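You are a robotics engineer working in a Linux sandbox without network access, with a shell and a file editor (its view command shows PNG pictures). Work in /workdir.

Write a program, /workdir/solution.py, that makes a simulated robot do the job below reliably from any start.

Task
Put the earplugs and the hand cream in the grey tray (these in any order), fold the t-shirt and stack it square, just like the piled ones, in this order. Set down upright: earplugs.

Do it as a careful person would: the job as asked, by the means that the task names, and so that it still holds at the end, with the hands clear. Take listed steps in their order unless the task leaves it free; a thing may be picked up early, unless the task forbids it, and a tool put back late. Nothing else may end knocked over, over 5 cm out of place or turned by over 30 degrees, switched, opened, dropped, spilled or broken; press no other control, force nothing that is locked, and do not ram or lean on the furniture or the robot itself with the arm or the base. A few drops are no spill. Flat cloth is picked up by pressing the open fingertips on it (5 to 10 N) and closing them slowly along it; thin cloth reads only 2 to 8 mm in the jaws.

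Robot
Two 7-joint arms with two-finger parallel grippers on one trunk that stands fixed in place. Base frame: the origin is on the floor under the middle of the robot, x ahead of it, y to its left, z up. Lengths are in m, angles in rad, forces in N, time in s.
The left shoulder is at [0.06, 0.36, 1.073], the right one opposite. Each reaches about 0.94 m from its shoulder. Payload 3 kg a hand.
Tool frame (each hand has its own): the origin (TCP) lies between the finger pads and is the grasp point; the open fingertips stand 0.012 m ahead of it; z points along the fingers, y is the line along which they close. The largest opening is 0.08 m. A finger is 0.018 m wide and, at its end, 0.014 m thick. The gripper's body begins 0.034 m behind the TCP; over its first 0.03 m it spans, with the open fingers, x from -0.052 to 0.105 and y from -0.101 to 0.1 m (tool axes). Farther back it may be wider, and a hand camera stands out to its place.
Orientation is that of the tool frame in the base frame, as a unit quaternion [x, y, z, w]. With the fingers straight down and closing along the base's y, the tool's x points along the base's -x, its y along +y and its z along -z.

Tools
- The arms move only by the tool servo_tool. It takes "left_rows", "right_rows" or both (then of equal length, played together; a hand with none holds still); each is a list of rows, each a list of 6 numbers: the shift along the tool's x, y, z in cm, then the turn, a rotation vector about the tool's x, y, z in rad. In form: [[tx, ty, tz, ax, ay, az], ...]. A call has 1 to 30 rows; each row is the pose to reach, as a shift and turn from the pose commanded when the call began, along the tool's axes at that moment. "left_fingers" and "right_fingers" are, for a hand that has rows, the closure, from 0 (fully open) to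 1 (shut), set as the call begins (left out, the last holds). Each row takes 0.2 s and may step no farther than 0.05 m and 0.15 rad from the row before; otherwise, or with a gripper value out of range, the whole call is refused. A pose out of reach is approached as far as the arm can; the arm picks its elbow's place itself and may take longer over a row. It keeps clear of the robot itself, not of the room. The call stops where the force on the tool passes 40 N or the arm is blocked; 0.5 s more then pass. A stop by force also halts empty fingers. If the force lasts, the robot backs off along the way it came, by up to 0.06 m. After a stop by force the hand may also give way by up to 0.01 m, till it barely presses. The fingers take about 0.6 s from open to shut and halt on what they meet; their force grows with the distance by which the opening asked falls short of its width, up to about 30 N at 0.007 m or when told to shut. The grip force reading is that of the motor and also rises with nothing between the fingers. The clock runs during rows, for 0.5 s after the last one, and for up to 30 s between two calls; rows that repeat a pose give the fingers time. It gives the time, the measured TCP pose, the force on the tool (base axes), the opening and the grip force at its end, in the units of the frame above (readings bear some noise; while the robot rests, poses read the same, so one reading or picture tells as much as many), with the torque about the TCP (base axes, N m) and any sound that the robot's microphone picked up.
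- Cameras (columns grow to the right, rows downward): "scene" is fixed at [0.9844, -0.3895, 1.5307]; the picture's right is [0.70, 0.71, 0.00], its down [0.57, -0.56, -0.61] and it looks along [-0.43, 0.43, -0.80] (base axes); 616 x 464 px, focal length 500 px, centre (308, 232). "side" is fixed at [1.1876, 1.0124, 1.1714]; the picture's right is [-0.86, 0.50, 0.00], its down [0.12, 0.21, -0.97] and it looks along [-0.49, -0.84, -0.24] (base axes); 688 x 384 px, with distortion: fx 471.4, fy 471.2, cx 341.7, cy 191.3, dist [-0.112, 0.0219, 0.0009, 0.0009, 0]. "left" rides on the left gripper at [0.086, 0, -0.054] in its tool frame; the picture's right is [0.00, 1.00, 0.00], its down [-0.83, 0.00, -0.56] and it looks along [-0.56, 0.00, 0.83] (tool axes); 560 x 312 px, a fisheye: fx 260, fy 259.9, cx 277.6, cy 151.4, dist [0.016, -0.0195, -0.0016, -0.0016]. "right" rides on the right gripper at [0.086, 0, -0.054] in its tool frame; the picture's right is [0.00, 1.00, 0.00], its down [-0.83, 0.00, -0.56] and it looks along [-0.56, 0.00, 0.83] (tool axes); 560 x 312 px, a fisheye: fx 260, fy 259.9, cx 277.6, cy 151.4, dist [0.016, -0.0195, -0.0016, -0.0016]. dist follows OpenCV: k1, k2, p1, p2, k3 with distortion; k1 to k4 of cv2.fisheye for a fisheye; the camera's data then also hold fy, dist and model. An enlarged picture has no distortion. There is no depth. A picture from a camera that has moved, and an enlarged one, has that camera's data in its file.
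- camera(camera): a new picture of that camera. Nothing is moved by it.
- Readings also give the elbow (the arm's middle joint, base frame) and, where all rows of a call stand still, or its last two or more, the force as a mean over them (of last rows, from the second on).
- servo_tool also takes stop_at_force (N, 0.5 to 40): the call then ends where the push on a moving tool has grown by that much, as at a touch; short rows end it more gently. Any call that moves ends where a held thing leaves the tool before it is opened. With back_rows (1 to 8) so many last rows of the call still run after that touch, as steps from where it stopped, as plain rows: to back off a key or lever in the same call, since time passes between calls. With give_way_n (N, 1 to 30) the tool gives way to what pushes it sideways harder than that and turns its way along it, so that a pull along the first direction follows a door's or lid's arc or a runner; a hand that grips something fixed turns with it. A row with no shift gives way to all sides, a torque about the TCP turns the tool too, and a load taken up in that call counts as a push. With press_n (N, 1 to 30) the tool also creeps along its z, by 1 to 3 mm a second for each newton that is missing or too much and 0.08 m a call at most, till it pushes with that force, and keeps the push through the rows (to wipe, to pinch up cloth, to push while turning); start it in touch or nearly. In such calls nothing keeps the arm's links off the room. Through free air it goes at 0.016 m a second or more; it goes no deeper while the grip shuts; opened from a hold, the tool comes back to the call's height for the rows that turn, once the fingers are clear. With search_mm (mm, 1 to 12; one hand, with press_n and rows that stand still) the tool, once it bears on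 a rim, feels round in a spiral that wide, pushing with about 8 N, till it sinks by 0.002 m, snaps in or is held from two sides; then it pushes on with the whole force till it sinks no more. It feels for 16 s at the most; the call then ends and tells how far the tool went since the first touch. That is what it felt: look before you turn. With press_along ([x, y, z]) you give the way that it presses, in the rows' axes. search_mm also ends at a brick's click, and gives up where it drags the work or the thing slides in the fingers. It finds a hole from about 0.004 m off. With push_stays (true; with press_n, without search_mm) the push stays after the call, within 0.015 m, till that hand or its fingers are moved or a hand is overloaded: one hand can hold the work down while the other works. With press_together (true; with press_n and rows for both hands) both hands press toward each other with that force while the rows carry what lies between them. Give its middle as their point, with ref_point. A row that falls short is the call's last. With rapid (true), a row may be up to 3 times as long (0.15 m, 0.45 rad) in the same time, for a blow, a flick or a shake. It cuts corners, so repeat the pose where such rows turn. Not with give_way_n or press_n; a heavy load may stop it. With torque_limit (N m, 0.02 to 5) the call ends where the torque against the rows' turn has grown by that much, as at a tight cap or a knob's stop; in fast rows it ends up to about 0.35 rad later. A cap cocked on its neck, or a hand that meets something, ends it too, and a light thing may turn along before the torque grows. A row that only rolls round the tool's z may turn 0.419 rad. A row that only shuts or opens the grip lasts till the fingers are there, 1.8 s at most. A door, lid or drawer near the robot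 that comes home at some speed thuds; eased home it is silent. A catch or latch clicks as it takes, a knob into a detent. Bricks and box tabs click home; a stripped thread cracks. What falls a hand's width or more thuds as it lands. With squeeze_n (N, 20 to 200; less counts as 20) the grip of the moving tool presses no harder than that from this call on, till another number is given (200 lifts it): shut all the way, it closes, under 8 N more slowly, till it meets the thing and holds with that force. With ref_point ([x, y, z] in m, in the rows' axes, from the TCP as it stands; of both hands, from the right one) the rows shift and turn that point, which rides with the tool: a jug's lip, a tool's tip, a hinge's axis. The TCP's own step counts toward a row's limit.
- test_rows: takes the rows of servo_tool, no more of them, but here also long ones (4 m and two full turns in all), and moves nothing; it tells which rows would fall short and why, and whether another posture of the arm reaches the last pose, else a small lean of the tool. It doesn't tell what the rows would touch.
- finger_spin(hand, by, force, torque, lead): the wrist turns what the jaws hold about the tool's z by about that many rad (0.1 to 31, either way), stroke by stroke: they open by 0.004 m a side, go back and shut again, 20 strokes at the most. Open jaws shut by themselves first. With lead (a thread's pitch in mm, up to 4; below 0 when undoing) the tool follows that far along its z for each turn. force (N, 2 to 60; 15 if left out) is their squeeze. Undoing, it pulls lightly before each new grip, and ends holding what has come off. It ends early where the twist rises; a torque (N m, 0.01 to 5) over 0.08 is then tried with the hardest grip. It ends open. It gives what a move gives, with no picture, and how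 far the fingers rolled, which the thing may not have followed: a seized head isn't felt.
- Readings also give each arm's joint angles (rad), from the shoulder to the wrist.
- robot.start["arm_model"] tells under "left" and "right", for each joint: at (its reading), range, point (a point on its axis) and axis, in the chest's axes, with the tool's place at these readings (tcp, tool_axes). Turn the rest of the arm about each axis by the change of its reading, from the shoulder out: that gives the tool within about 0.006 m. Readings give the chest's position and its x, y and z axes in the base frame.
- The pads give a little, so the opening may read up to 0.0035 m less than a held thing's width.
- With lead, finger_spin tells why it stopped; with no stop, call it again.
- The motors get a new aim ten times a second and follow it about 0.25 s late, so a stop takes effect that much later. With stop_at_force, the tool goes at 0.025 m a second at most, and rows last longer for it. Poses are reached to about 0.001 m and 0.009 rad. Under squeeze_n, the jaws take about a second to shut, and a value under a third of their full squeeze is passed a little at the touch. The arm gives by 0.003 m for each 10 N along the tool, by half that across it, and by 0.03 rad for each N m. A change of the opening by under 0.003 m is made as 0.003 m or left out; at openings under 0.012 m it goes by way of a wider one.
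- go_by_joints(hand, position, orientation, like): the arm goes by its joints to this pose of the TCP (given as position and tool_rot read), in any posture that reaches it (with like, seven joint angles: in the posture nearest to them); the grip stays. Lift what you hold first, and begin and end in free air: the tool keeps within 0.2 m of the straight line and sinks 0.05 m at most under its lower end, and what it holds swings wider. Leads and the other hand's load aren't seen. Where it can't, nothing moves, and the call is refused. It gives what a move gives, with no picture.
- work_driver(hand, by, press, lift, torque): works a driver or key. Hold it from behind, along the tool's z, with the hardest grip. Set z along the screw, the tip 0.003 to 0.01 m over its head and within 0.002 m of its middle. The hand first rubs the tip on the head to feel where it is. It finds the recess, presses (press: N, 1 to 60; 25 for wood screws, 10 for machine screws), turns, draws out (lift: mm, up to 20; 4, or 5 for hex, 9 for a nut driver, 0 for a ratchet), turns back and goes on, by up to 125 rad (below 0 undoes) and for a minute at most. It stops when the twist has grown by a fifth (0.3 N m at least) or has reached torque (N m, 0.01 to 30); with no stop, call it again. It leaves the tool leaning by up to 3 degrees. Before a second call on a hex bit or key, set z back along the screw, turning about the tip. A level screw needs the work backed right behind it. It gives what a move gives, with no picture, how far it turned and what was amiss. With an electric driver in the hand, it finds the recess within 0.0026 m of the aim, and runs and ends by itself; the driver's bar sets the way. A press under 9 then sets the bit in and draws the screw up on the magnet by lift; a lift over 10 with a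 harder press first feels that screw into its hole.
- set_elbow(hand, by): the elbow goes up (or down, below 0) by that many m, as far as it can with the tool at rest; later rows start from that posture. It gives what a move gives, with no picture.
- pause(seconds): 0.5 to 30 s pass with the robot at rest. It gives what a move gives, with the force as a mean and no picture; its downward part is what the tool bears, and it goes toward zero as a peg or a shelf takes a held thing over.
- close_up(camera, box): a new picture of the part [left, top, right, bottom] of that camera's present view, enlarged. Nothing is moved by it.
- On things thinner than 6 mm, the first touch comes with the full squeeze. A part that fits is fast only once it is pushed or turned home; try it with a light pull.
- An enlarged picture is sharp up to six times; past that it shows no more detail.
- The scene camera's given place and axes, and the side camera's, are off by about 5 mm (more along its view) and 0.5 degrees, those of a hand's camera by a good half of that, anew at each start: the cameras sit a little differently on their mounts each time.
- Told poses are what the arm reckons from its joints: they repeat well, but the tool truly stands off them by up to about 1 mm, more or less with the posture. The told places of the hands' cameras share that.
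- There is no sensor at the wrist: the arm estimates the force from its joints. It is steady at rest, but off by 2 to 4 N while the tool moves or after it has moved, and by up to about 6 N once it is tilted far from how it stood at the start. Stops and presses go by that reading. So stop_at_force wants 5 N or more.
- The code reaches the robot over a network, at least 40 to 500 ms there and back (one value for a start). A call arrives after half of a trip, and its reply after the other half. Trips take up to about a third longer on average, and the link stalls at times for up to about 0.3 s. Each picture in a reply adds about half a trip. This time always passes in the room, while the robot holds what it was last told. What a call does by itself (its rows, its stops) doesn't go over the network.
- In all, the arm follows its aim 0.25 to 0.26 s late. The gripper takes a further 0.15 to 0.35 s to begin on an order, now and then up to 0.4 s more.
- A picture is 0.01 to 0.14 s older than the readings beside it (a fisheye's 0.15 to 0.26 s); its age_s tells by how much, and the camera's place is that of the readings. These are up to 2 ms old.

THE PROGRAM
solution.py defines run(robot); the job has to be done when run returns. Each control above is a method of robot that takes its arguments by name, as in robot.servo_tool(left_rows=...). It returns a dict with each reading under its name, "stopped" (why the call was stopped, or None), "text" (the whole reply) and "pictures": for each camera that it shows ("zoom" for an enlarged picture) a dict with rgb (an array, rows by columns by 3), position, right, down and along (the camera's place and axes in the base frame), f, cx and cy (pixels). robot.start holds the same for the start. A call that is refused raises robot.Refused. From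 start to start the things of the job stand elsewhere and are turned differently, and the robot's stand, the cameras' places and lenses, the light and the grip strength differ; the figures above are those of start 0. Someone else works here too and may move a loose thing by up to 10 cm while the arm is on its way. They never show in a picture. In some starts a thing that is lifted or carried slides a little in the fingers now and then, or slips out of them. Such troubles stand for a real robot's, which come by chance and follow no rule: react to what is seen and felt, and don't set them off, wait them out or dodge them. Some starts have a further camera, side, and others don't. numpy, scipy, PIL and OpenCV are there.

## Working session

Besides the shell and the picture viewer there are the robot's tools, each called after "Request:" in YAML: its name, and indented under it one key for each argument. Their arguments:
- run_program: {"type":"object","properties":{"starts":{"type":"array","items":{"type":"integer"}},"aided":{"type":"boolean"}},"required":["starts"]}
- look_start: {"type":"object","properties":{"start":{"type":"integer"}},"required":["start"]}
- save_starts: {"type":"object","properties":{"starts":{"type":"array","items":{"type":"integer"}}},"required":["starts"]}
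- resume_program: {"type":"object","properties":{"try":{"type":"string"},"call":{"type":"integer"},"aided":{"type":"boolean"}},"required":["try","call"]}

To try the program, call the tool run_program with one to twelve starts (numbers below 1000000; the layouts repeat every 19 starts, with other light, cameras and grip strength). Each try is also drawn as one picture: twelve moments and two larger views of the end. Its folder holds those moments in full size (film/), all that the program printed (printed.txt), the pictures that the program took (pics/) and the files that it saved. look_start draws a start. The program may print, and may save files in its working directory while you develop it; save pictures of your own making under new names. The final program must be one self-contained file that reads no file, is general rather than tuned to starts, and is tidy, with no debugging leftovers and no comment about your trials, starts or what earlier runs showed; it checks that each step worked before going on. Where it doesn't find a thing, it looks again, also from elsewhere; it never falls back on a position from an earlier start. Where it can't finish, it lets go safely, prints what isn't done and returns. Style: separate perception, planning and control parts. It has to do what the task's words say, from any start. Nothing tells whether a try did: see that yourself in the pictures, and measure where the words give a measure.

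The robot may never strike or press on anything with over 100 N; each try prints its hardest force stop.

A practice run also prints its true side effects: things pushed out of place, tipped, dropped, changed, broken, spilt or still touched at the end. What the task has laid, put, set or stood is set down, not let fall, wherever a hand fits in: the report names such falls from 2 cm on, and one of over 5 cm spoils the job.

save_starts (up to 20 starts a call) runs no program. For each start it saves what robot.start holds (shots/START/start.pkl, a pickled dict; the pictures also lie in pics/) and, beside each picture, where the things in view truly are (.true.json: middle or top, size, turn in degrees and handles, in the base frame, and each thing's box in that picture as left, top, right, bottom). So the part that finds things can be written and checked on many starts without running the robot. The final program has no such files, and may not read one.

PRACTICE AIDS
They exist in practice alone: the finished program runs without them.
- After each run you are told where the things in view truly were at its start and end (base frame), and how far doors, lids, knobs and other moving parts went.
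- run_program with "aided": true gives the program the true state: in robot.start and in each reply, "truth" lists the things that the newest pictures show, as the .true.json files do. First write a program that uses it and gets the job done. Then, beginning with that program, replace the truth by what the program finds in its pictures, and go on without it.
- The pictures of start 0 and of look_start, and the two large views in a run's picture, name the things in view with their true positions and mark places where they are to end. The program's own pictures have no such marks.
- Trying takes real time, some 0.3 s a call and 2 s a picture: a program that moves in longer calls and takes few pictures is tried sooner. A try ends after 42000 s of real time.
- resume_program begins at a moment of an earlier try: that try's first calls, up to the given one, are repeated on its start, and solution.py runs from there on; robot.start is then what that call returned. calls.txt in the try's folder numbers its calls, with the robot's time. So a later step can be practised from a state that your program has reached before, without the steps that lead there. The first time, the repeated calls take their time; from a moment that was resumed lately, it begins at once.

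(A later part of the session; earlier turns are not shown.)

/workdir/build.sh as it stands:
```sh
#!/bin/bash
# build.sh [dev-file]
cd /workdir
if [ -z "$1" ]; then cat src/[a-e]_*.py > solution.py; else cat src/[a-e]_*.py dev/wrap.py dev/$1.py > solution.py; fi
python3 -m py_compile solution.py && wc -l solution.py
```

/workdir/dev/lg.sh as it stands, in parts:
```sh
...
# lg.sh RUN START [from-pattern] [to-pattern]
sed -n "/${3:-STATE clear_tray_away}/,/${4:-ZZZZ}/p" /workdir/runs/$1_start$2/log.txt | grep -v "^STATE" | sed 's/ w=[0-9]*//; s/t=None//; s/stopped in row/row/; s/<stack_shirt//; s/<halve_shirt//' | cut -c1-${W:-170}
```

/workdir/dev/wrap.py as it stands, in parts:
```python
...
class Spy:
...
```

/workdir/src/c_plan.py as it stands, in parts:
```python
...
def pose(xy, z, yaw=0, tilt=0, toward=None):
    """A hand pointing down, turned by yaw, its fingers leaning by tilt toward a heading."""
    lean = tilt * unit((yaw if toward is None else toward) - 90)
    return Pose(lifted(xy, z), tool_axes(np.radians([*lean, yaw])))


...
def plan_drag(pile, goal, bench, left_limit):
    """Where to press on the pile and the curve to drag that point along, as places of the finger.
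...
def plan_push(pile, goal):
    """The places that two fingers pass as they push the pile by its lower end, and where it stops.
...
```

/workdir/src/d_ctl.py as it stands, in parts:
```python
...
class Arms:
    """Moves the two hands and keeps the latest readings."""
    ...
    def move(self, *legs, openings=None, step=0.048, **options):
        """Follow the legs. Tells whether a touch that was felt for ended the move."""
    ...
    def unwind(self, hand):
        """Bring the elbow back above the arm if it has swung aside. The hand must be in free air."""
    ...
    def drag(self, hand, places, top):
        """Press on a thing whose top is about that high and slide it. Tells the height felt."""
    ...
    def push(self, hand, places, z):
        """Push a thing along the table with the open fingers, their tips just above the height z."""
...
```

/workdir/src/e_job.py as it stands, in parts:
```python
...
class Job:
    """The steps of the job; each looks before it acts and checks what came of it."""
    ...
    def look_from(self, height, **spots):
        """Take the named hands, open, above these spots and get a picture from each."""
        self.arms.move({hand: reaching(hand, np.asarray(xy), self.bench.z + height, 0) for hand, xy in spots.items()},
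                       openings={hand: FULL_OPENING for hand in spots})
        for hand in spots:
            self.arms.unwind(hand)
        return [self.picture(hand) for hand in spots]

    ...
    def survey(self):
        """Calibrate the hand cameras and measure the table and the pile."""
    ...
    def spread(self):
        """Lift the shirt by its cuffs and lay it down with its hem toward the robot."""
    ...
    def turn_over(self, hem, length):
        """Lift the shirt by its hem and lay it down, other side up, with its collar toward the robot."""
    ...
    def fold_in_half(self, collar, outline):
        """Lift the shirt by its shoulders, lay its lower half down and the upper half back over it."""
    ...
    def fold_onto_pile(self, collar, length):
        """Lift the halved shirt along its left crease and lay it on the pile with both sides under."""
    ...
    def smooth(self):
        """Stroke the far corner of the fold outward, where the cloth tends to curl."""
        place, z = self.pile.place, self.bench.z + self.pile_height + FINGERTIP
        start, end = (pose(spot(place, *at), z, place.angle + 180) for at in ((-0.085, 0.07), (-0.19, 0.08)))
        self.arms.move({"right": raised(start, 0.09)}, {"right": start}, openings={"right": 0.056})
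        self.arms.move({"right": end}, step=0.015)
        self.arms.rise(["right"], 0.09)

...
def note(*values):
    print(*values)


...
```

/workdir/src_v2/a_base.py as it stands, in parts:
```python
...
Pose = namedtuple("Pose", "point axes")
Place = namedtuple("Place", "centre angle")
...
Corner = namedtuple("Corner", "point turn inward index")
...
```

```bash
cd /workdir && cat > dev/r_virt.py <<'E'
def dev(robot):
    global plan_tracks, find_laid_hem, extent
    spy = Spy(robot); job = Job(spy); arms = job.arms
    job.survey(); d = job.bench.left - 0.494
    job.tray = Place(np.array([0.75, min(0.436 + d, 0.47)]), 0); job.shirt_y = 0.045
    inner = plan_tracks
    plan_tracks = lambda *a: {h: [Pose(np.maximum(p.point, [-9, -9, 0.845]), p.axes) for p in t] for h, t in inner(*a).items()}
    Arms.touch_down = lambda *a: None
    Arms.opening = lambda *a: 0.005
    Arms.set_fingers = lambda *a, **k: None
    servo = Arms._servo
    Arms._servo = lambda s, rows, o, opt: servo(s, rows, o, {k: v for k, v in opt.items() if k != 'press_n'})
    Job.picture = lambda *a: None
    def cuffs():
        job.look_from(0.3, right=(0.56, -0.29 + d)); job.look_from(0.2, right=(0.585, -0.3 + d))
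        return Corner(np.array([0.588, -0.256 + d]), 90, 15, 0), Corner(np.array([0.663, -0.343 + d]), 90, 15, 0)
    job.see_cuffs = cuffs
    job.look_from(0.36, left=(0.62, 0.42))
    job.spread()
    job.look_from(0.36, left=(0.56, 0.17), right=(0.56, -0.17)); job.turn_over(Place(np.array([0.68, 0.0]), 2), 0.47)
    job.look_from(0.36, left=(0.56, 0.17), right=(0.56, -0.17))
    find_laid_hem = lambda *a: 0.56; extent = lambda *a: (0.05, 0.36)
    job.fold_in_half(Place(np.array([0.61, 0.0]), 0), None)
    job.look_from(0.36, left=(0.56, 0.215), right=(0.56, -0.125))
    goal = Place(np.array([0.635, -0.43]), -68)
    job.look_from(0.42, right=(0.64, max(-0.68, job.pile.place.centre[1])))
    arms.drag('right', plan_drag(job.pile, goal, job.bench, -0.21), 0.779); job.pile = job.pile._replace(place=goal); job.pile_height = 0.039
    job.look_from(0.42, right=(0.5, -0.43))
    job.fold_onto_pile(Place(np.array([0.515, 0.045]), 0), 0.355); job.smooth()
    job.look_from(0.42, right=(0.5, -0.43))
    arms.push('right', plan_push(job.pile, job.pile_home)[0], job.bench.z)
    job.look_from(0.42, right=(0.64, -0.68))
E
./build.sh r_virt
```

```text
1359 solution.py
```

Request:
run_program:
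  starts: [41,42]
  aided: true

```text
start 41: the program ran to its end; ended at 172 s after 59 calls; force stops 0; side effects: none; picture: runs/037_start41/film.png
truly, at the start (base frame, m): earplugs middle [0.603, -0.047, 0.763], turned -114.0 degrees; grey tray top [0.799, 0.187, 0.744], turned -117.0 degrees; hand cream middle [0.71, 0.01, 0.755], turned 18.0 degrees; work t-shirt middle [0.79, -0.291, 0.757], its own corners (two of the hem, then the upper outer ends) [[0.758, -0.438, 0.742], [0.78, -0.432, 0.741], [0.596, -0.231, 0.741], [0.687, -0.324, 0.746]], the middle of its top edge [0.854, -0.038, 0.746], 32% lying open; grey tray middle [0.799, 0.187, 0.752], turned -117.0 degrees
truly, at the end (base frame, m): earplugs middle [0.603, -0.047, 0.763], turned -114.0 degrees; grey tray top [0.799, 0.187, 0.744], turned -117.0 degrees; hand cream middle [0.71, 0.01, 0.755], turned 18.0 degrees; work t-shirt middle [0.79, -0.291, 0.757], its own corners (two of the hem, then the upper outer ends) [[0.758, -0.438, 0.742], [0.78, -0.432, 0.741], [0.596, -0.231, 0.741], [0.687, -0.324, 0.746]], the middle of its top edge [0.854, -0.038, 0.746], 32% lying open; folded work t-shirt middle [0.825, -0.703, 0.769], turned -83.0 degrees; folded work t-shirt middle [0.829, -0.704, 0.749], turned -86.0 degrees

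start 42: the program ran to its end; ended at 150 s after 58 calls; force stops 0; side effects: none; picture: runs/037_start42/film.png
truly, at the start (base frame, m): earplugs middle [0.665, 0.151, 0.763], turned -108.0 degrees; grey tray top [0.677, 0.341, 0.744], turned -81.0 degrees; hand cream middle [0.786, 0.206, 0.755], turned -165.0 degrees; work t-shirt middle [0.79, -0.141, 0.757], its own corners (two of the hem, then the upper outer ends) [[0.758, -0.288, 0.742], [0.78, -0.282, 0.741], [0.596, -0.081, 0.741], [0.687, -0.174, 0.746]], the middle of its top edge [0.854, 0.112, 0.746], 32% lying open; grey tray middle [0.677, 0.341, 0.752], turned -81.0 degrees
truly, at the end (base frame, m): earplugs middle [0.665, 0.151, 0.763], turned -108.0 degrees; grey tray top [0.677, 0.341, 0.744], turned -81.0 degrees; hand cream middle [0.786, 0.206, 0.755], turned -165.0 degrees; work t-shirt middle [0.79, -0.141, 0.757], its own corners (two of the hem, then the upper outer ends) [[0.758, -0.288, 0.742], [0.78, -0.282, 0.741], [0.596, -0.081, 0.741], [0.687, -0.174, 0.746]], the middle of its top edge [0.854, 0.112, 0.746], 32% lying open; grey tray middle [0.677, 0.341, 0.752], turned -81.0 degrees; folded work t-shirt middle [0.824, -0.581, 0.769], turned -89.0 degrees
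```

```bash
cd /workdir && grep "^\[" runs/037_start41/log.txt | sed -n '14,$p' | sed 's/ w=[0-9]*//; s/ F[-0-9,]* o[0-9.]* g[0-9]*//g; s/<dev[^ ]*//; s/<<module>[^ ]*//; s/\([0-9]\.[0-9][0-9]\)[0-9]/\1/g' | cut -c1-170
```

```text
[14] dev 6 t=22.2 | l 0.62,0.41,1.10 q0.1,0.0,-0.2,2.0,0.0,1.2,-0.1
[15] cuffs<spread 8 t=24.8 | r 0.56,-0.28,1.04 q0.1,-0.1,0.1,2.3,0.0,1.0,0.1
[16] cuffs<spread 3 t=26.4 | r 0.58,-0.29,0.94 q0.0,0.1,0.1,2.3,-0.0,0.7,0.1
[17] spread 8 t=29.7 | l 0.55,0.10,0.95 q0.4,0.1,0.1,2.3,0.0,0.5,-0.1
[18] pinch<pinch<spread 7 t=32.1 | r 0.67,-0.32,0.84 q0.0,0.5,0.0,2.0,-0.0,0.6,0.3
[19] spread 4 t=33.8 | r 0.68,-0.37,0.85 q-0.4,0.6,0.3,1.9,0.5,0.7,-0.4
[20] pinch<pinch<spread 11 t=37.8 | l 0.62,-0.23,0.84 q0.8,1.1,0.1,1.1,-0.2,0.8,0.4
[21] spread 19 t=42.6 | l 0.55,0.34,1.39 q0.3,-0.6,-0.2,2.2,0.1,0.6,-0.3 | r 0.55,-0.36,1.40 q-0.4,-0.6,0.3,2.2,0.3,0.6,-0.1
[22] spread 25 t=48.7 | l 0.87,0.29,0.84 q0.1,1.0,-0.0,1.3,0.0,0.5,-0.0 | r 0.87,-0.31,0.84 q-0.2,1.0,0.3,1.3,-0.4,0.5,0.2
[23] release<spread 2 t=50.3 | l 0.87,0.29,0.92 q0.1,0.8,-0.0,1.3,0.0,0.6,0.0 | r 0.87,-0.31,0.92 q-0.2,0.9,0.4,1.3,-0.4,0.6,0.2
[24] dev 8 t=53.7 | l 0.56,0.17,1.10 q0.3,-0.1,0.1,2.1,0.0,1.1,0.4 | r 0.56,-0.17,1.09 q-0.2,-0.1,0.6,2.1,0.0,1.1,0.3
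[25] unwind 0 t=56.4 | go_by_joints r 0.56,-0.17,1.09 q0.0,-0.1,0.4,2.1,0.0,1.1,0.3
[26] pinch<pinch<take_edge 15 t=60.4 | l 0.70,0.22,0.84 q0.1,0.6,0.2,1.8,-0.1,0.7,-1.2 | r 0.71,-0.21,0.84 q-0.1,0.7,0.4,1.7,-0.3,0.8,-1.2
[27] swing<turn_over 14 t=64.1 | l 0.57,0.21,1.46 q0.1,-0.3,0.2,1.7,0.1,1.1,-1.3 | r 0.58,-0.23,1.46 q-0.3,-0.4,0.4,1.7,0.2,1.1,-1.5
[28] swing<turn_over 30 t=71.2 | l 0.86,0.21,0.84 q0.1,1.0,0.1,1.2,-0.2,0.7,-1.3 | r 0.86,-0.23,0.84 q-0.1,1.0,0.4,1.2,-0.4,0.7,-1.2
[29] swing<turn_over 1 t=72.3 | l 0.86,0.21,0.84 q0.1,1.0,0.1,1.1,-0.2,0.7,-1.3 | r 0.86,-0.23,0.84 q-0.1,1.0,0.4,1.2,-0.4,0.7,-1.2
[30] release<turn_over 2 t=73.8 | l 0.86,0.21,0.92 q0.1,0.9,0.2,1.2,-0.2,0.8,-1.3 | r 0.86,-0.23,0.92 q-0.1,0.9,0.4,1.2,-0.4,0.8,-1.2
[31] dev 12 t=78.0 | l 0.56,0.16,1.10 q0.3,-0.0,0.1,2.0,0.0,1.1,0.4 | r 0.56,-0.17,1.09 q-0.0,-0.1,0.4,2.1,0.0,1.1,0.3
[32] pinch<pinch<take_edge 15 t=82.7 | l 0.69,0.18,0.84 q0.1,0.6,0.2,1.8,-0.2,0.7,-1.2 | r 0.69,-0.17,0.84 q-0.1,0.7,0.4,1.8,-0.4,0.8,-1.1
[33] swing<lay_lower_half<fold_in_half 14 t=86.5 | l 0.58,0.22,1.44 q0.0,-0.4,0.2,1.7,0.1,1.0,-1.4 | r 0.58,-0.13,1.44 q-0.2,-0.3,0.5,1.6,0.2,1.1,-1.3
[34] swing<lay_lower_half<fold_in_half 28 t=93.0 | l 0.70,0.22,0.90 q0.0,0.5,0.2,1.8,-0.1,0.8,-1.3 | r 0.70,-0.13,0.90 q-0.1,0.7,0.5,1.7,-0.4,0.9,-1.0
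[35] swing<fold_in_half 8 t=95.6 | l 0.57,0.22,0.84 q0.0,0.3,0.2,2.3,-0.1,0.5,-1.2 | r 0.57,-0.13,0.84 q-0.2,0.5,0.5,2.2,-0.4,0.6,-0.9
[36] release<fold_in_half 2 t=97.0 | l 0.57,0.22,0.92 q0.0,0.2,0.2,2.3,-0.1,0.7,-1.3 | r 0.57,-0.13,0.92 q-0.2,0.3,0.7,2.2,-0.3,0.8,-1.0
[37] dev 12 t=100.5 | l 0.56,0.21,1.10 q0.0,-0.1,0.2,2.1,0.0,1.1,0.3 | r 0.56,-0.12,1.10 q-0.2,-0.0,0.6,2.0,0.0,1.1,0.4
[38] unwind 0 t=102.3 | go_by_joints r 0.55,-0.12,1.10 q-0.2,-0.0,0.6,2.0,0.0,1.1,0.4
[39] dev 12 t=105.7 | r 0.63,-0.68,1.16 q-0.6,0.3,0.1,1.4,-0.0,1.4,-0.5
[40] drag 9 t=108.6 | r 0.69,-0.72,0.84 q-0.6,0.8,0.1,1.4,-0.1,0.9,-1.0
[41] drag 26 t=114.8 | r 0.59,-0.32,0.84 q0.0,0.3,0.1,2.3,-0.0,0.5,0.7
[42] rise<drag 2 t=116.1 | r 0.59,-0.32,0.92 q-0.0,0.2,0.1,2.3,-0.0,0.7,0.7
[43] dev 6 t=118.3 | r 0.50,-0.42,1.16 q-0.1,-0.4,-0.0,2.2,-0.0,1.3,-0.1
[44] fold_onto_pile 15 t=122.3 | l 0.84,0.18,0.86 q0.0,1.0,0.4,1.1,-0.4,0.8,-2.7 | r 0.55,0.04,0.89 q0.4,0.4,0.3,2.0,-0.4,0.5,0.6
[45] pinch<pinch<fold_onto_pile 7 t=125.0 | l 0.84,0.17,0.84 q-0.0,1.1,0.4,1.1,-0.6,0.8,-2.6 | r 0.58,0.17,0.84 q0.6,0.8,0.2,1.5,-0.5,0.6,0.7
[46] fold_onto_pile 22 t=130.4 | l 0.63,0.01,1.37 q0.0,0.1,0.6,1.4,-0.1,1.1,-1.1 | r 0.60,-0.25,1.37 q-0.0,-0.3,0.2,1.8,0.1,1.0,-1.8
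[47] fold_onto_pile 13 t=134.0 | l 0.47,-0.33,1.34 q0.7,0.6,0.6,0.9,-0.4,1.0,0.0 | r 0.57,-0.58,1.34 q-0.1,-0.3,-0.2,1.9,-0.1,1.0,-2.7
[48] fold_onto_pile 12 t=137.5 | l 0.70,-0.24,1.04 q0.5,1.0,0.5,0.9,-0.5,0.7,-0.2 | r 0.80,-0.48,1.04 q-0.1,0.5,-0.1,1.6,0.1,0.7,-2.6
[49] fold_onto_pile 12 t=140.9 | l 0.47,-0.33,0.84 q0.8,1.1,0.4,1.0,-0.5,1.0,0.0 | r 0.57,-0.58,0.84 q-0.3,0.4,-0.1,2.2,0.1,0.6,-2.9
[50] release<fold_onto_pile 2 t=142.2 | l 0.45,-0.32,0.92 q0.7,0.9,0.5,1.2,-0.5,1.0,0.1 | r 0.55,-0.57,0.92 q-0.3,0.2,-0.1,2.3,0.0,0.7,-2.8
[51] fold_onto_pile 9 t=145.0 | l 0.49,0.20,1.10 q0.0,-0.3,0.3,2.3,0.1,1.1,0.3 | r 0.52,-0.43,1.15 q-0.2,-0.3,0.1,2.2,0.0,1.3,-0.2
[52] smooth 17 t=149.4 | r 0.66,-0.32,0.84 q-0.1,0.5,0.1,2.0,-0.1,0.6,-1.8
[53] smooth 8 t=152.0 | r 0.63,-0.22,0.84 q0.1,0.5,0.2,2.1,-0.1,0.6,-1.6
[54] rise<smooth 2 t=153.4 | r 0.63,-0.22,0.93 q0.0,0.3,0.2,2.0,-0.1,0.8,-1.7
[55] dev 14 t=157.2 | r 0.49,-0.42,1.16 q-0.2,-0.4,0.0,2.2,0.0,1.3,-0.2
[56] push 12 t=160.6 | r 0.55,-0.22,0.84 q-0.0,0.3,0.3,2.3,-0.3,0.5,1.7
[57] push 27 t=166.9 | r 0.62,-0.74,0.84 q-0.9,0.7,0.3,1.7,-0.3,0.7,-0.5
[58] push 5 t=169.1 | r 0.59,-0.74,0.86 q-1.0,0.6,0.4,1.8,-0.2,0.7,-0.5
[59] dev 7 t=171.4 | r 0.64,-0.68,1.16 q-0.9,0.4,0.4,1.4,-0.2,1.4,-0.4
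```

```bash
cd /workdir && ls runs/034_start41/film runs/035_start41/film | tr '\n' ' '; python3 - <<'E'
import cv2,glob,numpy as np
ims=[cv2.imread(sorted(glob.glob(f'/workdir/runs/{r}/film/*.png'))[k]) for r,k in (('034_start41',11),('035_start41',11),('034_start47',11))]
cv2.imwrite('/workdir/v/p.png',np.hstack([cv2.resize(i,(520,392)) for i in ims]))
E
```

```text
runs/034_start41/film: 00_0s.png 01_19s.png 02_38s.png 03_52s.png 04_72s.png 05_90s.png 06_106s.png 07_133s.png 08_163s.png 09_186s.png 10_223s.png 11_250s.png  runs/035_start41/film: 00_0s.png 01_0s.png 02_5s.png 03_5s.png 04_13s.png 05_13s.png 06_19s.png 07_19s.png 08_25s.png 09_25s.png 10_26s.png 11_26s.png 
```

View /workdir/v/p.png

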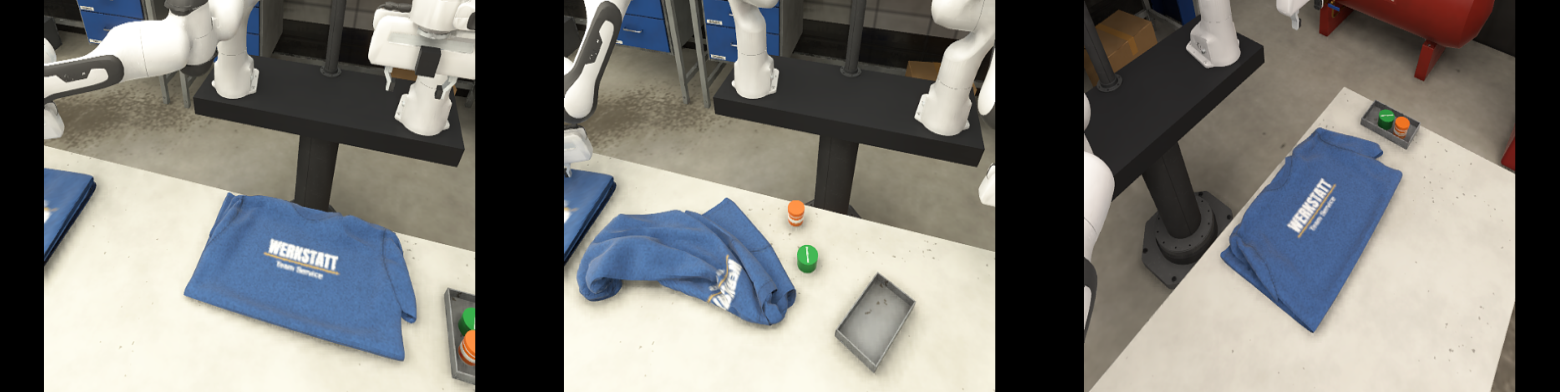

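```bash
cd /workdir && cat > dev/r_x.py <<'E'
def dev(robot):
    spy = Spy(robot); job = Job(spy); arms = job.arms
    for xy, h in (((0.64, -0.68), 0.42), ((0.56, -0.17), 0.36), ((0.5, -0.43), 0.42)):
        arms.move({'right': pose(xy, 0.74 + h)})
        for by in (-0.12, -0.3):
            arms.reading = spy.set_elbow(hand='right', by=by); note(arms.reading['right_elbow'])
            arms.unwind('right'); note(arms.reading['right_elbow'])
        arms.reading = spy.set_elbow(hand='right', by=-0.2); note(arms.reading['right_elbow'])
        arms.reading = spy.set_elbow(hand='right', by=0.3); note(arms.reading['right_elbow'])
E
./build.sh r_x
```

```text
1336 solution.py
```

Request:
run_program:
  starts: [41]
  aided: true

```text
start 41: the program ran to its end; ended at 71 s after 21 calls; force stops 0; side effects: none; picture: runs/038_start41/film.png
truly, at the start (base frame, m): earplugs middle [0.603, -0.047, 0.763], turned -114.0 degrees; grey tray top [0.799, 0.187, 0.744], turned -117.0 degrees; hand cream middle [0.71, 0.01, 0.755], turned 18.0 degrees; work t-shirt middle [0.79, -0.291, 0.757], its own corners (two of the hem, then the upper outer ends) [[0.758, -0.438, 0.742], [0.78, -0.432, 0.741], [0.596, -0.231, 0.741], [0.687, -0.324, 0.746]], the middle of its top edge [0.854, -0.038, 0.746], 32% lying open; grey tray middle [0.799, 0.187, 0.752], turned -117.0 degrees
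truly, at the end (base frame, m): earplugs middle [0.603, -0.047, 0.763], turned -114.0 degrees; grey tray top [0.799, 0.187, 0.744], turned -117.0 degrees; hand cream middle [0.71, 0.01, 0.755], turned 18.0 degrees; work t-shirt middle [0.79, -0.291, 0.757], its own corners (two of the hem, then the upper outer ends) [[0.758, -0.438, 0.742], [0.78, -0.432, 0.741], [0.596, -0.231, 0.741], [0.687, -0.324, 0.746]], the middle of its top edge [0.854, -0.038, 0.746], 32% lying open; grey tray middle [0.799, 0.187, 0.752], turned -117.0 degrees
```

```bash
cd /workdir && sed 's/ w=[0-9]*//; s/ F[-0-9,]* o[0-9.]* g[0-9]*//g; s/<dev[^ ]*//; s/<<module>[^ ]*//' runs/038_start41/log.txt | paste - - | cut -c1-170
```

```text
[1] dev 8 t=2.4 | r 0.639,-0.680,1.160 q-0.3,0.3,-0.2,1.4,0.1,1.4,-0.6	[2] dev 0 t=5.4 | set_elbow r 0.640,-0.679,1.160 q0.4,1.1,-1.8,1.3,1.2,1.9,-1.0
   # [0.3469, -0.3329, 1.2268]	[3] unwind 0 t=9.4 | go_by_joints r 0.640,-0.680,1.160 q-0.5,0.3,-0.0,1.4,0.0,1.4,-0.5
   # [0.22, -0.447, 1.344]	[4] dev 0 t=12.9 | set_elbow r 0.640,-0.679,1.161 q0.3,1.2,-1.9,1.3,1.3,2.0,-1.1
   # [0.3602, -0.338, 1.2001]	[5] unwind 0 t=17.1 | go_by_joints r 0.641,-0.679,1.161 q-0.5,0.3,-0.0,1.4,0.0,1.4,-0.5
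   # [0.222, -0.4463, 1.3431]	[6] dev 0 t=20.7 | set_elbow r 0.640,-0.680,1.161 q-1.3,1.3,1.9,1.3,-1.4,2.0,0.1
   # [0.2052, -0.6261, 1.196]	[7] dev 0 t=23.6 | set_elbow r 0.640,-0.679,1.161 q-0.9,0.4,0.5,1.4,-0.2,1.4,-0.4
   # [0.205, -0.4811, 1.34]	[8] dev 11 t=27.5 | r 0.560,-0.171,1.099 q-0.6,-0.1,0.9,2.1,0.1,1.1,0.3
[9] dev 0 t=30.1 | set_elbow r 0.560,-0.172,1.099 q-1.4,-1.0,1.3,2.0,0.9,1.5,-0.3	   # [0.086, -0.103, 1.2729]
[10] unwind 0 t=34.5 | go_by_joints r 0.561,-0.172,1.098 q0.1,-0.1,0.2,2.1,0.0,1.1,0.4	   # [0.1182, -0.3339, 1.3929]
[11] dev 0 t=38.1 | set_elbow r 0.560,-0.172,1.099 q-1.4,-1.0,1.3,2.0,1.0,1.6,-0.3	   # [0.0901, -0.0921, 1.2571]
[12] unwind 0 t=41.9 | go_by_joints r 0.560,-0.172,1.099 q0.2,-0.1,0.2,2.1,0.0,1.1,0.4	   # [0.1179, -0.3341, 1.3931]
[13] dev 0 t=45.5 | set_elbow r 0.561,-0.172,1.099 q-1.4,-1.0,1.3,2.0,1.0,1.6,-0.3	   # [0.0901, -0.0931, 1.2589]
[14] dev 0 t=48.1 | set_elbow r 0.560,-0.172,1.099 q-0.7,-0.1,1.0,2.1,0.1,1.1,0.3	   # [0.1091, -0.3101, 1.3921]
[15] dev 6 t=50.3 | r 0.500,-0.430,1.159 q-0.7,-0.4,0.5,2.2,0.2,1.3,-0.3	[16] dev 0 t=52.7 | set_elbow r 0.500,-0.430,1.159 q-1.7,-1.0,1.0,2.1,0.8,1.7,-0.9
   # [0.155, -0.1159, 1.2681]	[17] unwind 0 t=56.2 | go_by_joints r 0.501,-0.430,1.159 q-0.2,-0.4,0.0,2.2,0.0,1.3,-0.2
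   # [0.0281, -0.3531, 1.3981]	[18] dev 0 t=59.8 | set_elbow r 0.500,-0.430,1.159 q-1.9,-1.4,0.9,2.1,1.1,2.0,-1.1
   # [0.233, -0.1001, 1.169]	[19] unwind 0 t=63.9 | go_by_joints r 0.500,-0.431,1.160 q-0.2,-0.4,0.0,2.2,0.0,1.3,-0.2
   # [0.028, -0.3531, 1.3979]	[20] dev 0 t=67.3 | set_elbow r 0.500,-0.431,1.160 q1.5,-1.3,-1.0,2.1,-1.0,1.9,0.7
   # [0.117, -0.654, 1.203]	[21] dev 0 t=70.4 | set_elbow r 0.500,-0.431,1.160 q0.0,-0.4,-0.2,2.2,-0.1,1.3,-0.1
   # [0.0251, -0.375, 1.3969]	
```

```bash
cd /workdir && wc -l src/*.py dev/*.py && cat build.sh && cat src/a_base.py
```

```text
    90 src/a_base.py
   411 src/b_see.py
   197 src/c_plan.py
   116 src/d_ctl.py
   422 src/e_job.py
    23 dev/caps.py
    17 dev/dry.py
     6 dev/dry2.py
    37 dev/dry3.py
    25 dev/e1.py
    12 dev/e10.py
     6 dev/e11.py
    56 dev/e12.py
    20 dev/e13.py
    18 dev/e14.py
    14 dev/e15.py
    31 dev/e16.py
    75 dev/e17.py
    74 dev/e18.py
    17 dev/e19.py
    23 dev/e2.py
    15 dev/e20.py
    14 dev/e21.py
    17 dev/e22.py
    13 dev/e3.py
    21 dev/e4.py
    12 dev/e5.py
     8 dev/e6.py
    17 dev/e7.py
    37 dev/e8.py
    17 dev/e9.py
    57 dev/geo.py
   317 dev/lib0.py
    21 dev/m.py
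    19 dev/mm.py
    75 dev/mock.py
     7 dev/o.py
    13 dev/om.py
     3 dev/r_full.py
     7 dev/r_jars.py
    23 dev/r_push.py
    22 dev/r_tip.py
    32 dev/r_virt.py
     9 dev/r_x.py
    22 dev/search.py
    37 dev/see.py
    42 dev/views.py
    91 dev/wrap.py
  2658 total
#!/bin/bash
# build.sh [dev-file]
cd /workdir
if [ -z "$1" ]; then cat src/[a-e]_*.py > solution.py; else cat src/[a-e]_*.py dev/wrap.py dev/$1.py > solution.py; fi
python3 -m py_compile solution.py && wc -l solution.py
"""Put two jars into a tray, then fold a t-shirt and stack it on a pile of folded ones.

The shirt is spread by its cuffs, turned over by its hem, folded in half by its shoulders and
folded in thirds as it is laid on the pile. That takes both hands and a clear table, so the tray
is slid aside and the pile is slid within reach of both arms; both are put back afterwards.

Lengths are in metres, in the base frame; angles on the table are in degrees from x towards y.
"""
from collections import namedtuple

import cv2
import numpy as np
from scipy.optimize import least_squares
from scipy.spatial.transform import Rotation

HANDS = ("left", "right")
SHOULDER = {"left": np.array([0.06, 0.36, 1.073]), "right": np.array([0.06, -0.36, 1.073])}
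FINGERTIP = 0.012
FULL_OPENING = 0.08

Pose = namedtuple("Pose", "point axes")
Place = namedtuple("Place", "centre angle")
Bench = namedtuple("Bench", "z front left")
Jar = namedtuple("Jar", "name colour bands radius height grip slot turn must_stand")
Lie = namedtuple("Lie", "centre angle tip")
Box = namedtuple("Box", "place length width")
Outline = namedtuple("Outline", "map find_ends reaches tolerance notch")
Corner = namedtuple("Corner", "point turn inward index")
Swing = namedtuple("Swing", "rows pace poses")

# bands: heights between which the side is coloured; grip: height of the grasp;
# slot: preferred place along the tray; turn: the hand's yaw against the tray when setting down.
JARS = (Jar("hand cream", "green", ((0.002, 0.030),), 0.026, 0.030,
            grip=0.022, slot=-0.015, turn=-90, must_stand=False),
        Jar("earplugs", "orange", ((0.005, 0.017), (0.026, 0.034), (0.039, 0.047)), 0.0225, 0.047,
            grip=0.037, slot=0.046, turn=0, must_stand=True))
TRAY_LENGTH, TRAY_WIDTH, TRAY_HEIGHT, TRAY_WALL = 0.167, 0.096, 0.025, 0.004
ROUGH_BENCH_HEIGHT = 0.74
ROUGH_PILE_HEIGHT = 0.035


class Trouble(Exception):
    """A step did not work."""


# ------------------------------------------------------------------------------------ geometry

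def unit(angle):
    angle = np.radians(angle)
    return np.stack([np.cos(angle), np.sin(angle)], -1)


def heading(vector):
    vector = np.asarray(vector)
    return np.degrees(np.arctan2(vector[..., 1], vector[..., 0]))


def wrap(angle, period=360):
    return (angle + period / 2) % period - period / 2


def cross(a, b):
    return a[..., 0] * b[..., 1] - a[..., 1] * b[..., 0]


def distance(a, b):
    return np.linalg.norm(np.subtract(a, b), axis=-1)


def lifted(xy, z):
    xy = np.asarray(xy, float)
    return np.concatenate([xy, np.full(xy.shape[:-1] + (1,), z)], -1)


def spot(place, along, across):
    """The point that lies so far along and to the left of a place."""
    along, across = np.asarray(along)[..., None], np.asarray(across)[..., None]
    return place.centre + along * unit(place.angle) + across * unit(place.angle + 90)


def local(place, points):
    """The inverse of spot: distances along and to the left."""
    offset = np.asarray(points) - place.centre
    return offset @ unit(place.angle), offset @ unit(place.angle + 90)


def rectangle(place, length, width):
    return spot(place, np.array([1, -1, -1, 1]) * length / 2, np.array([1, 1, -1, -1]) * width / 2)
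```

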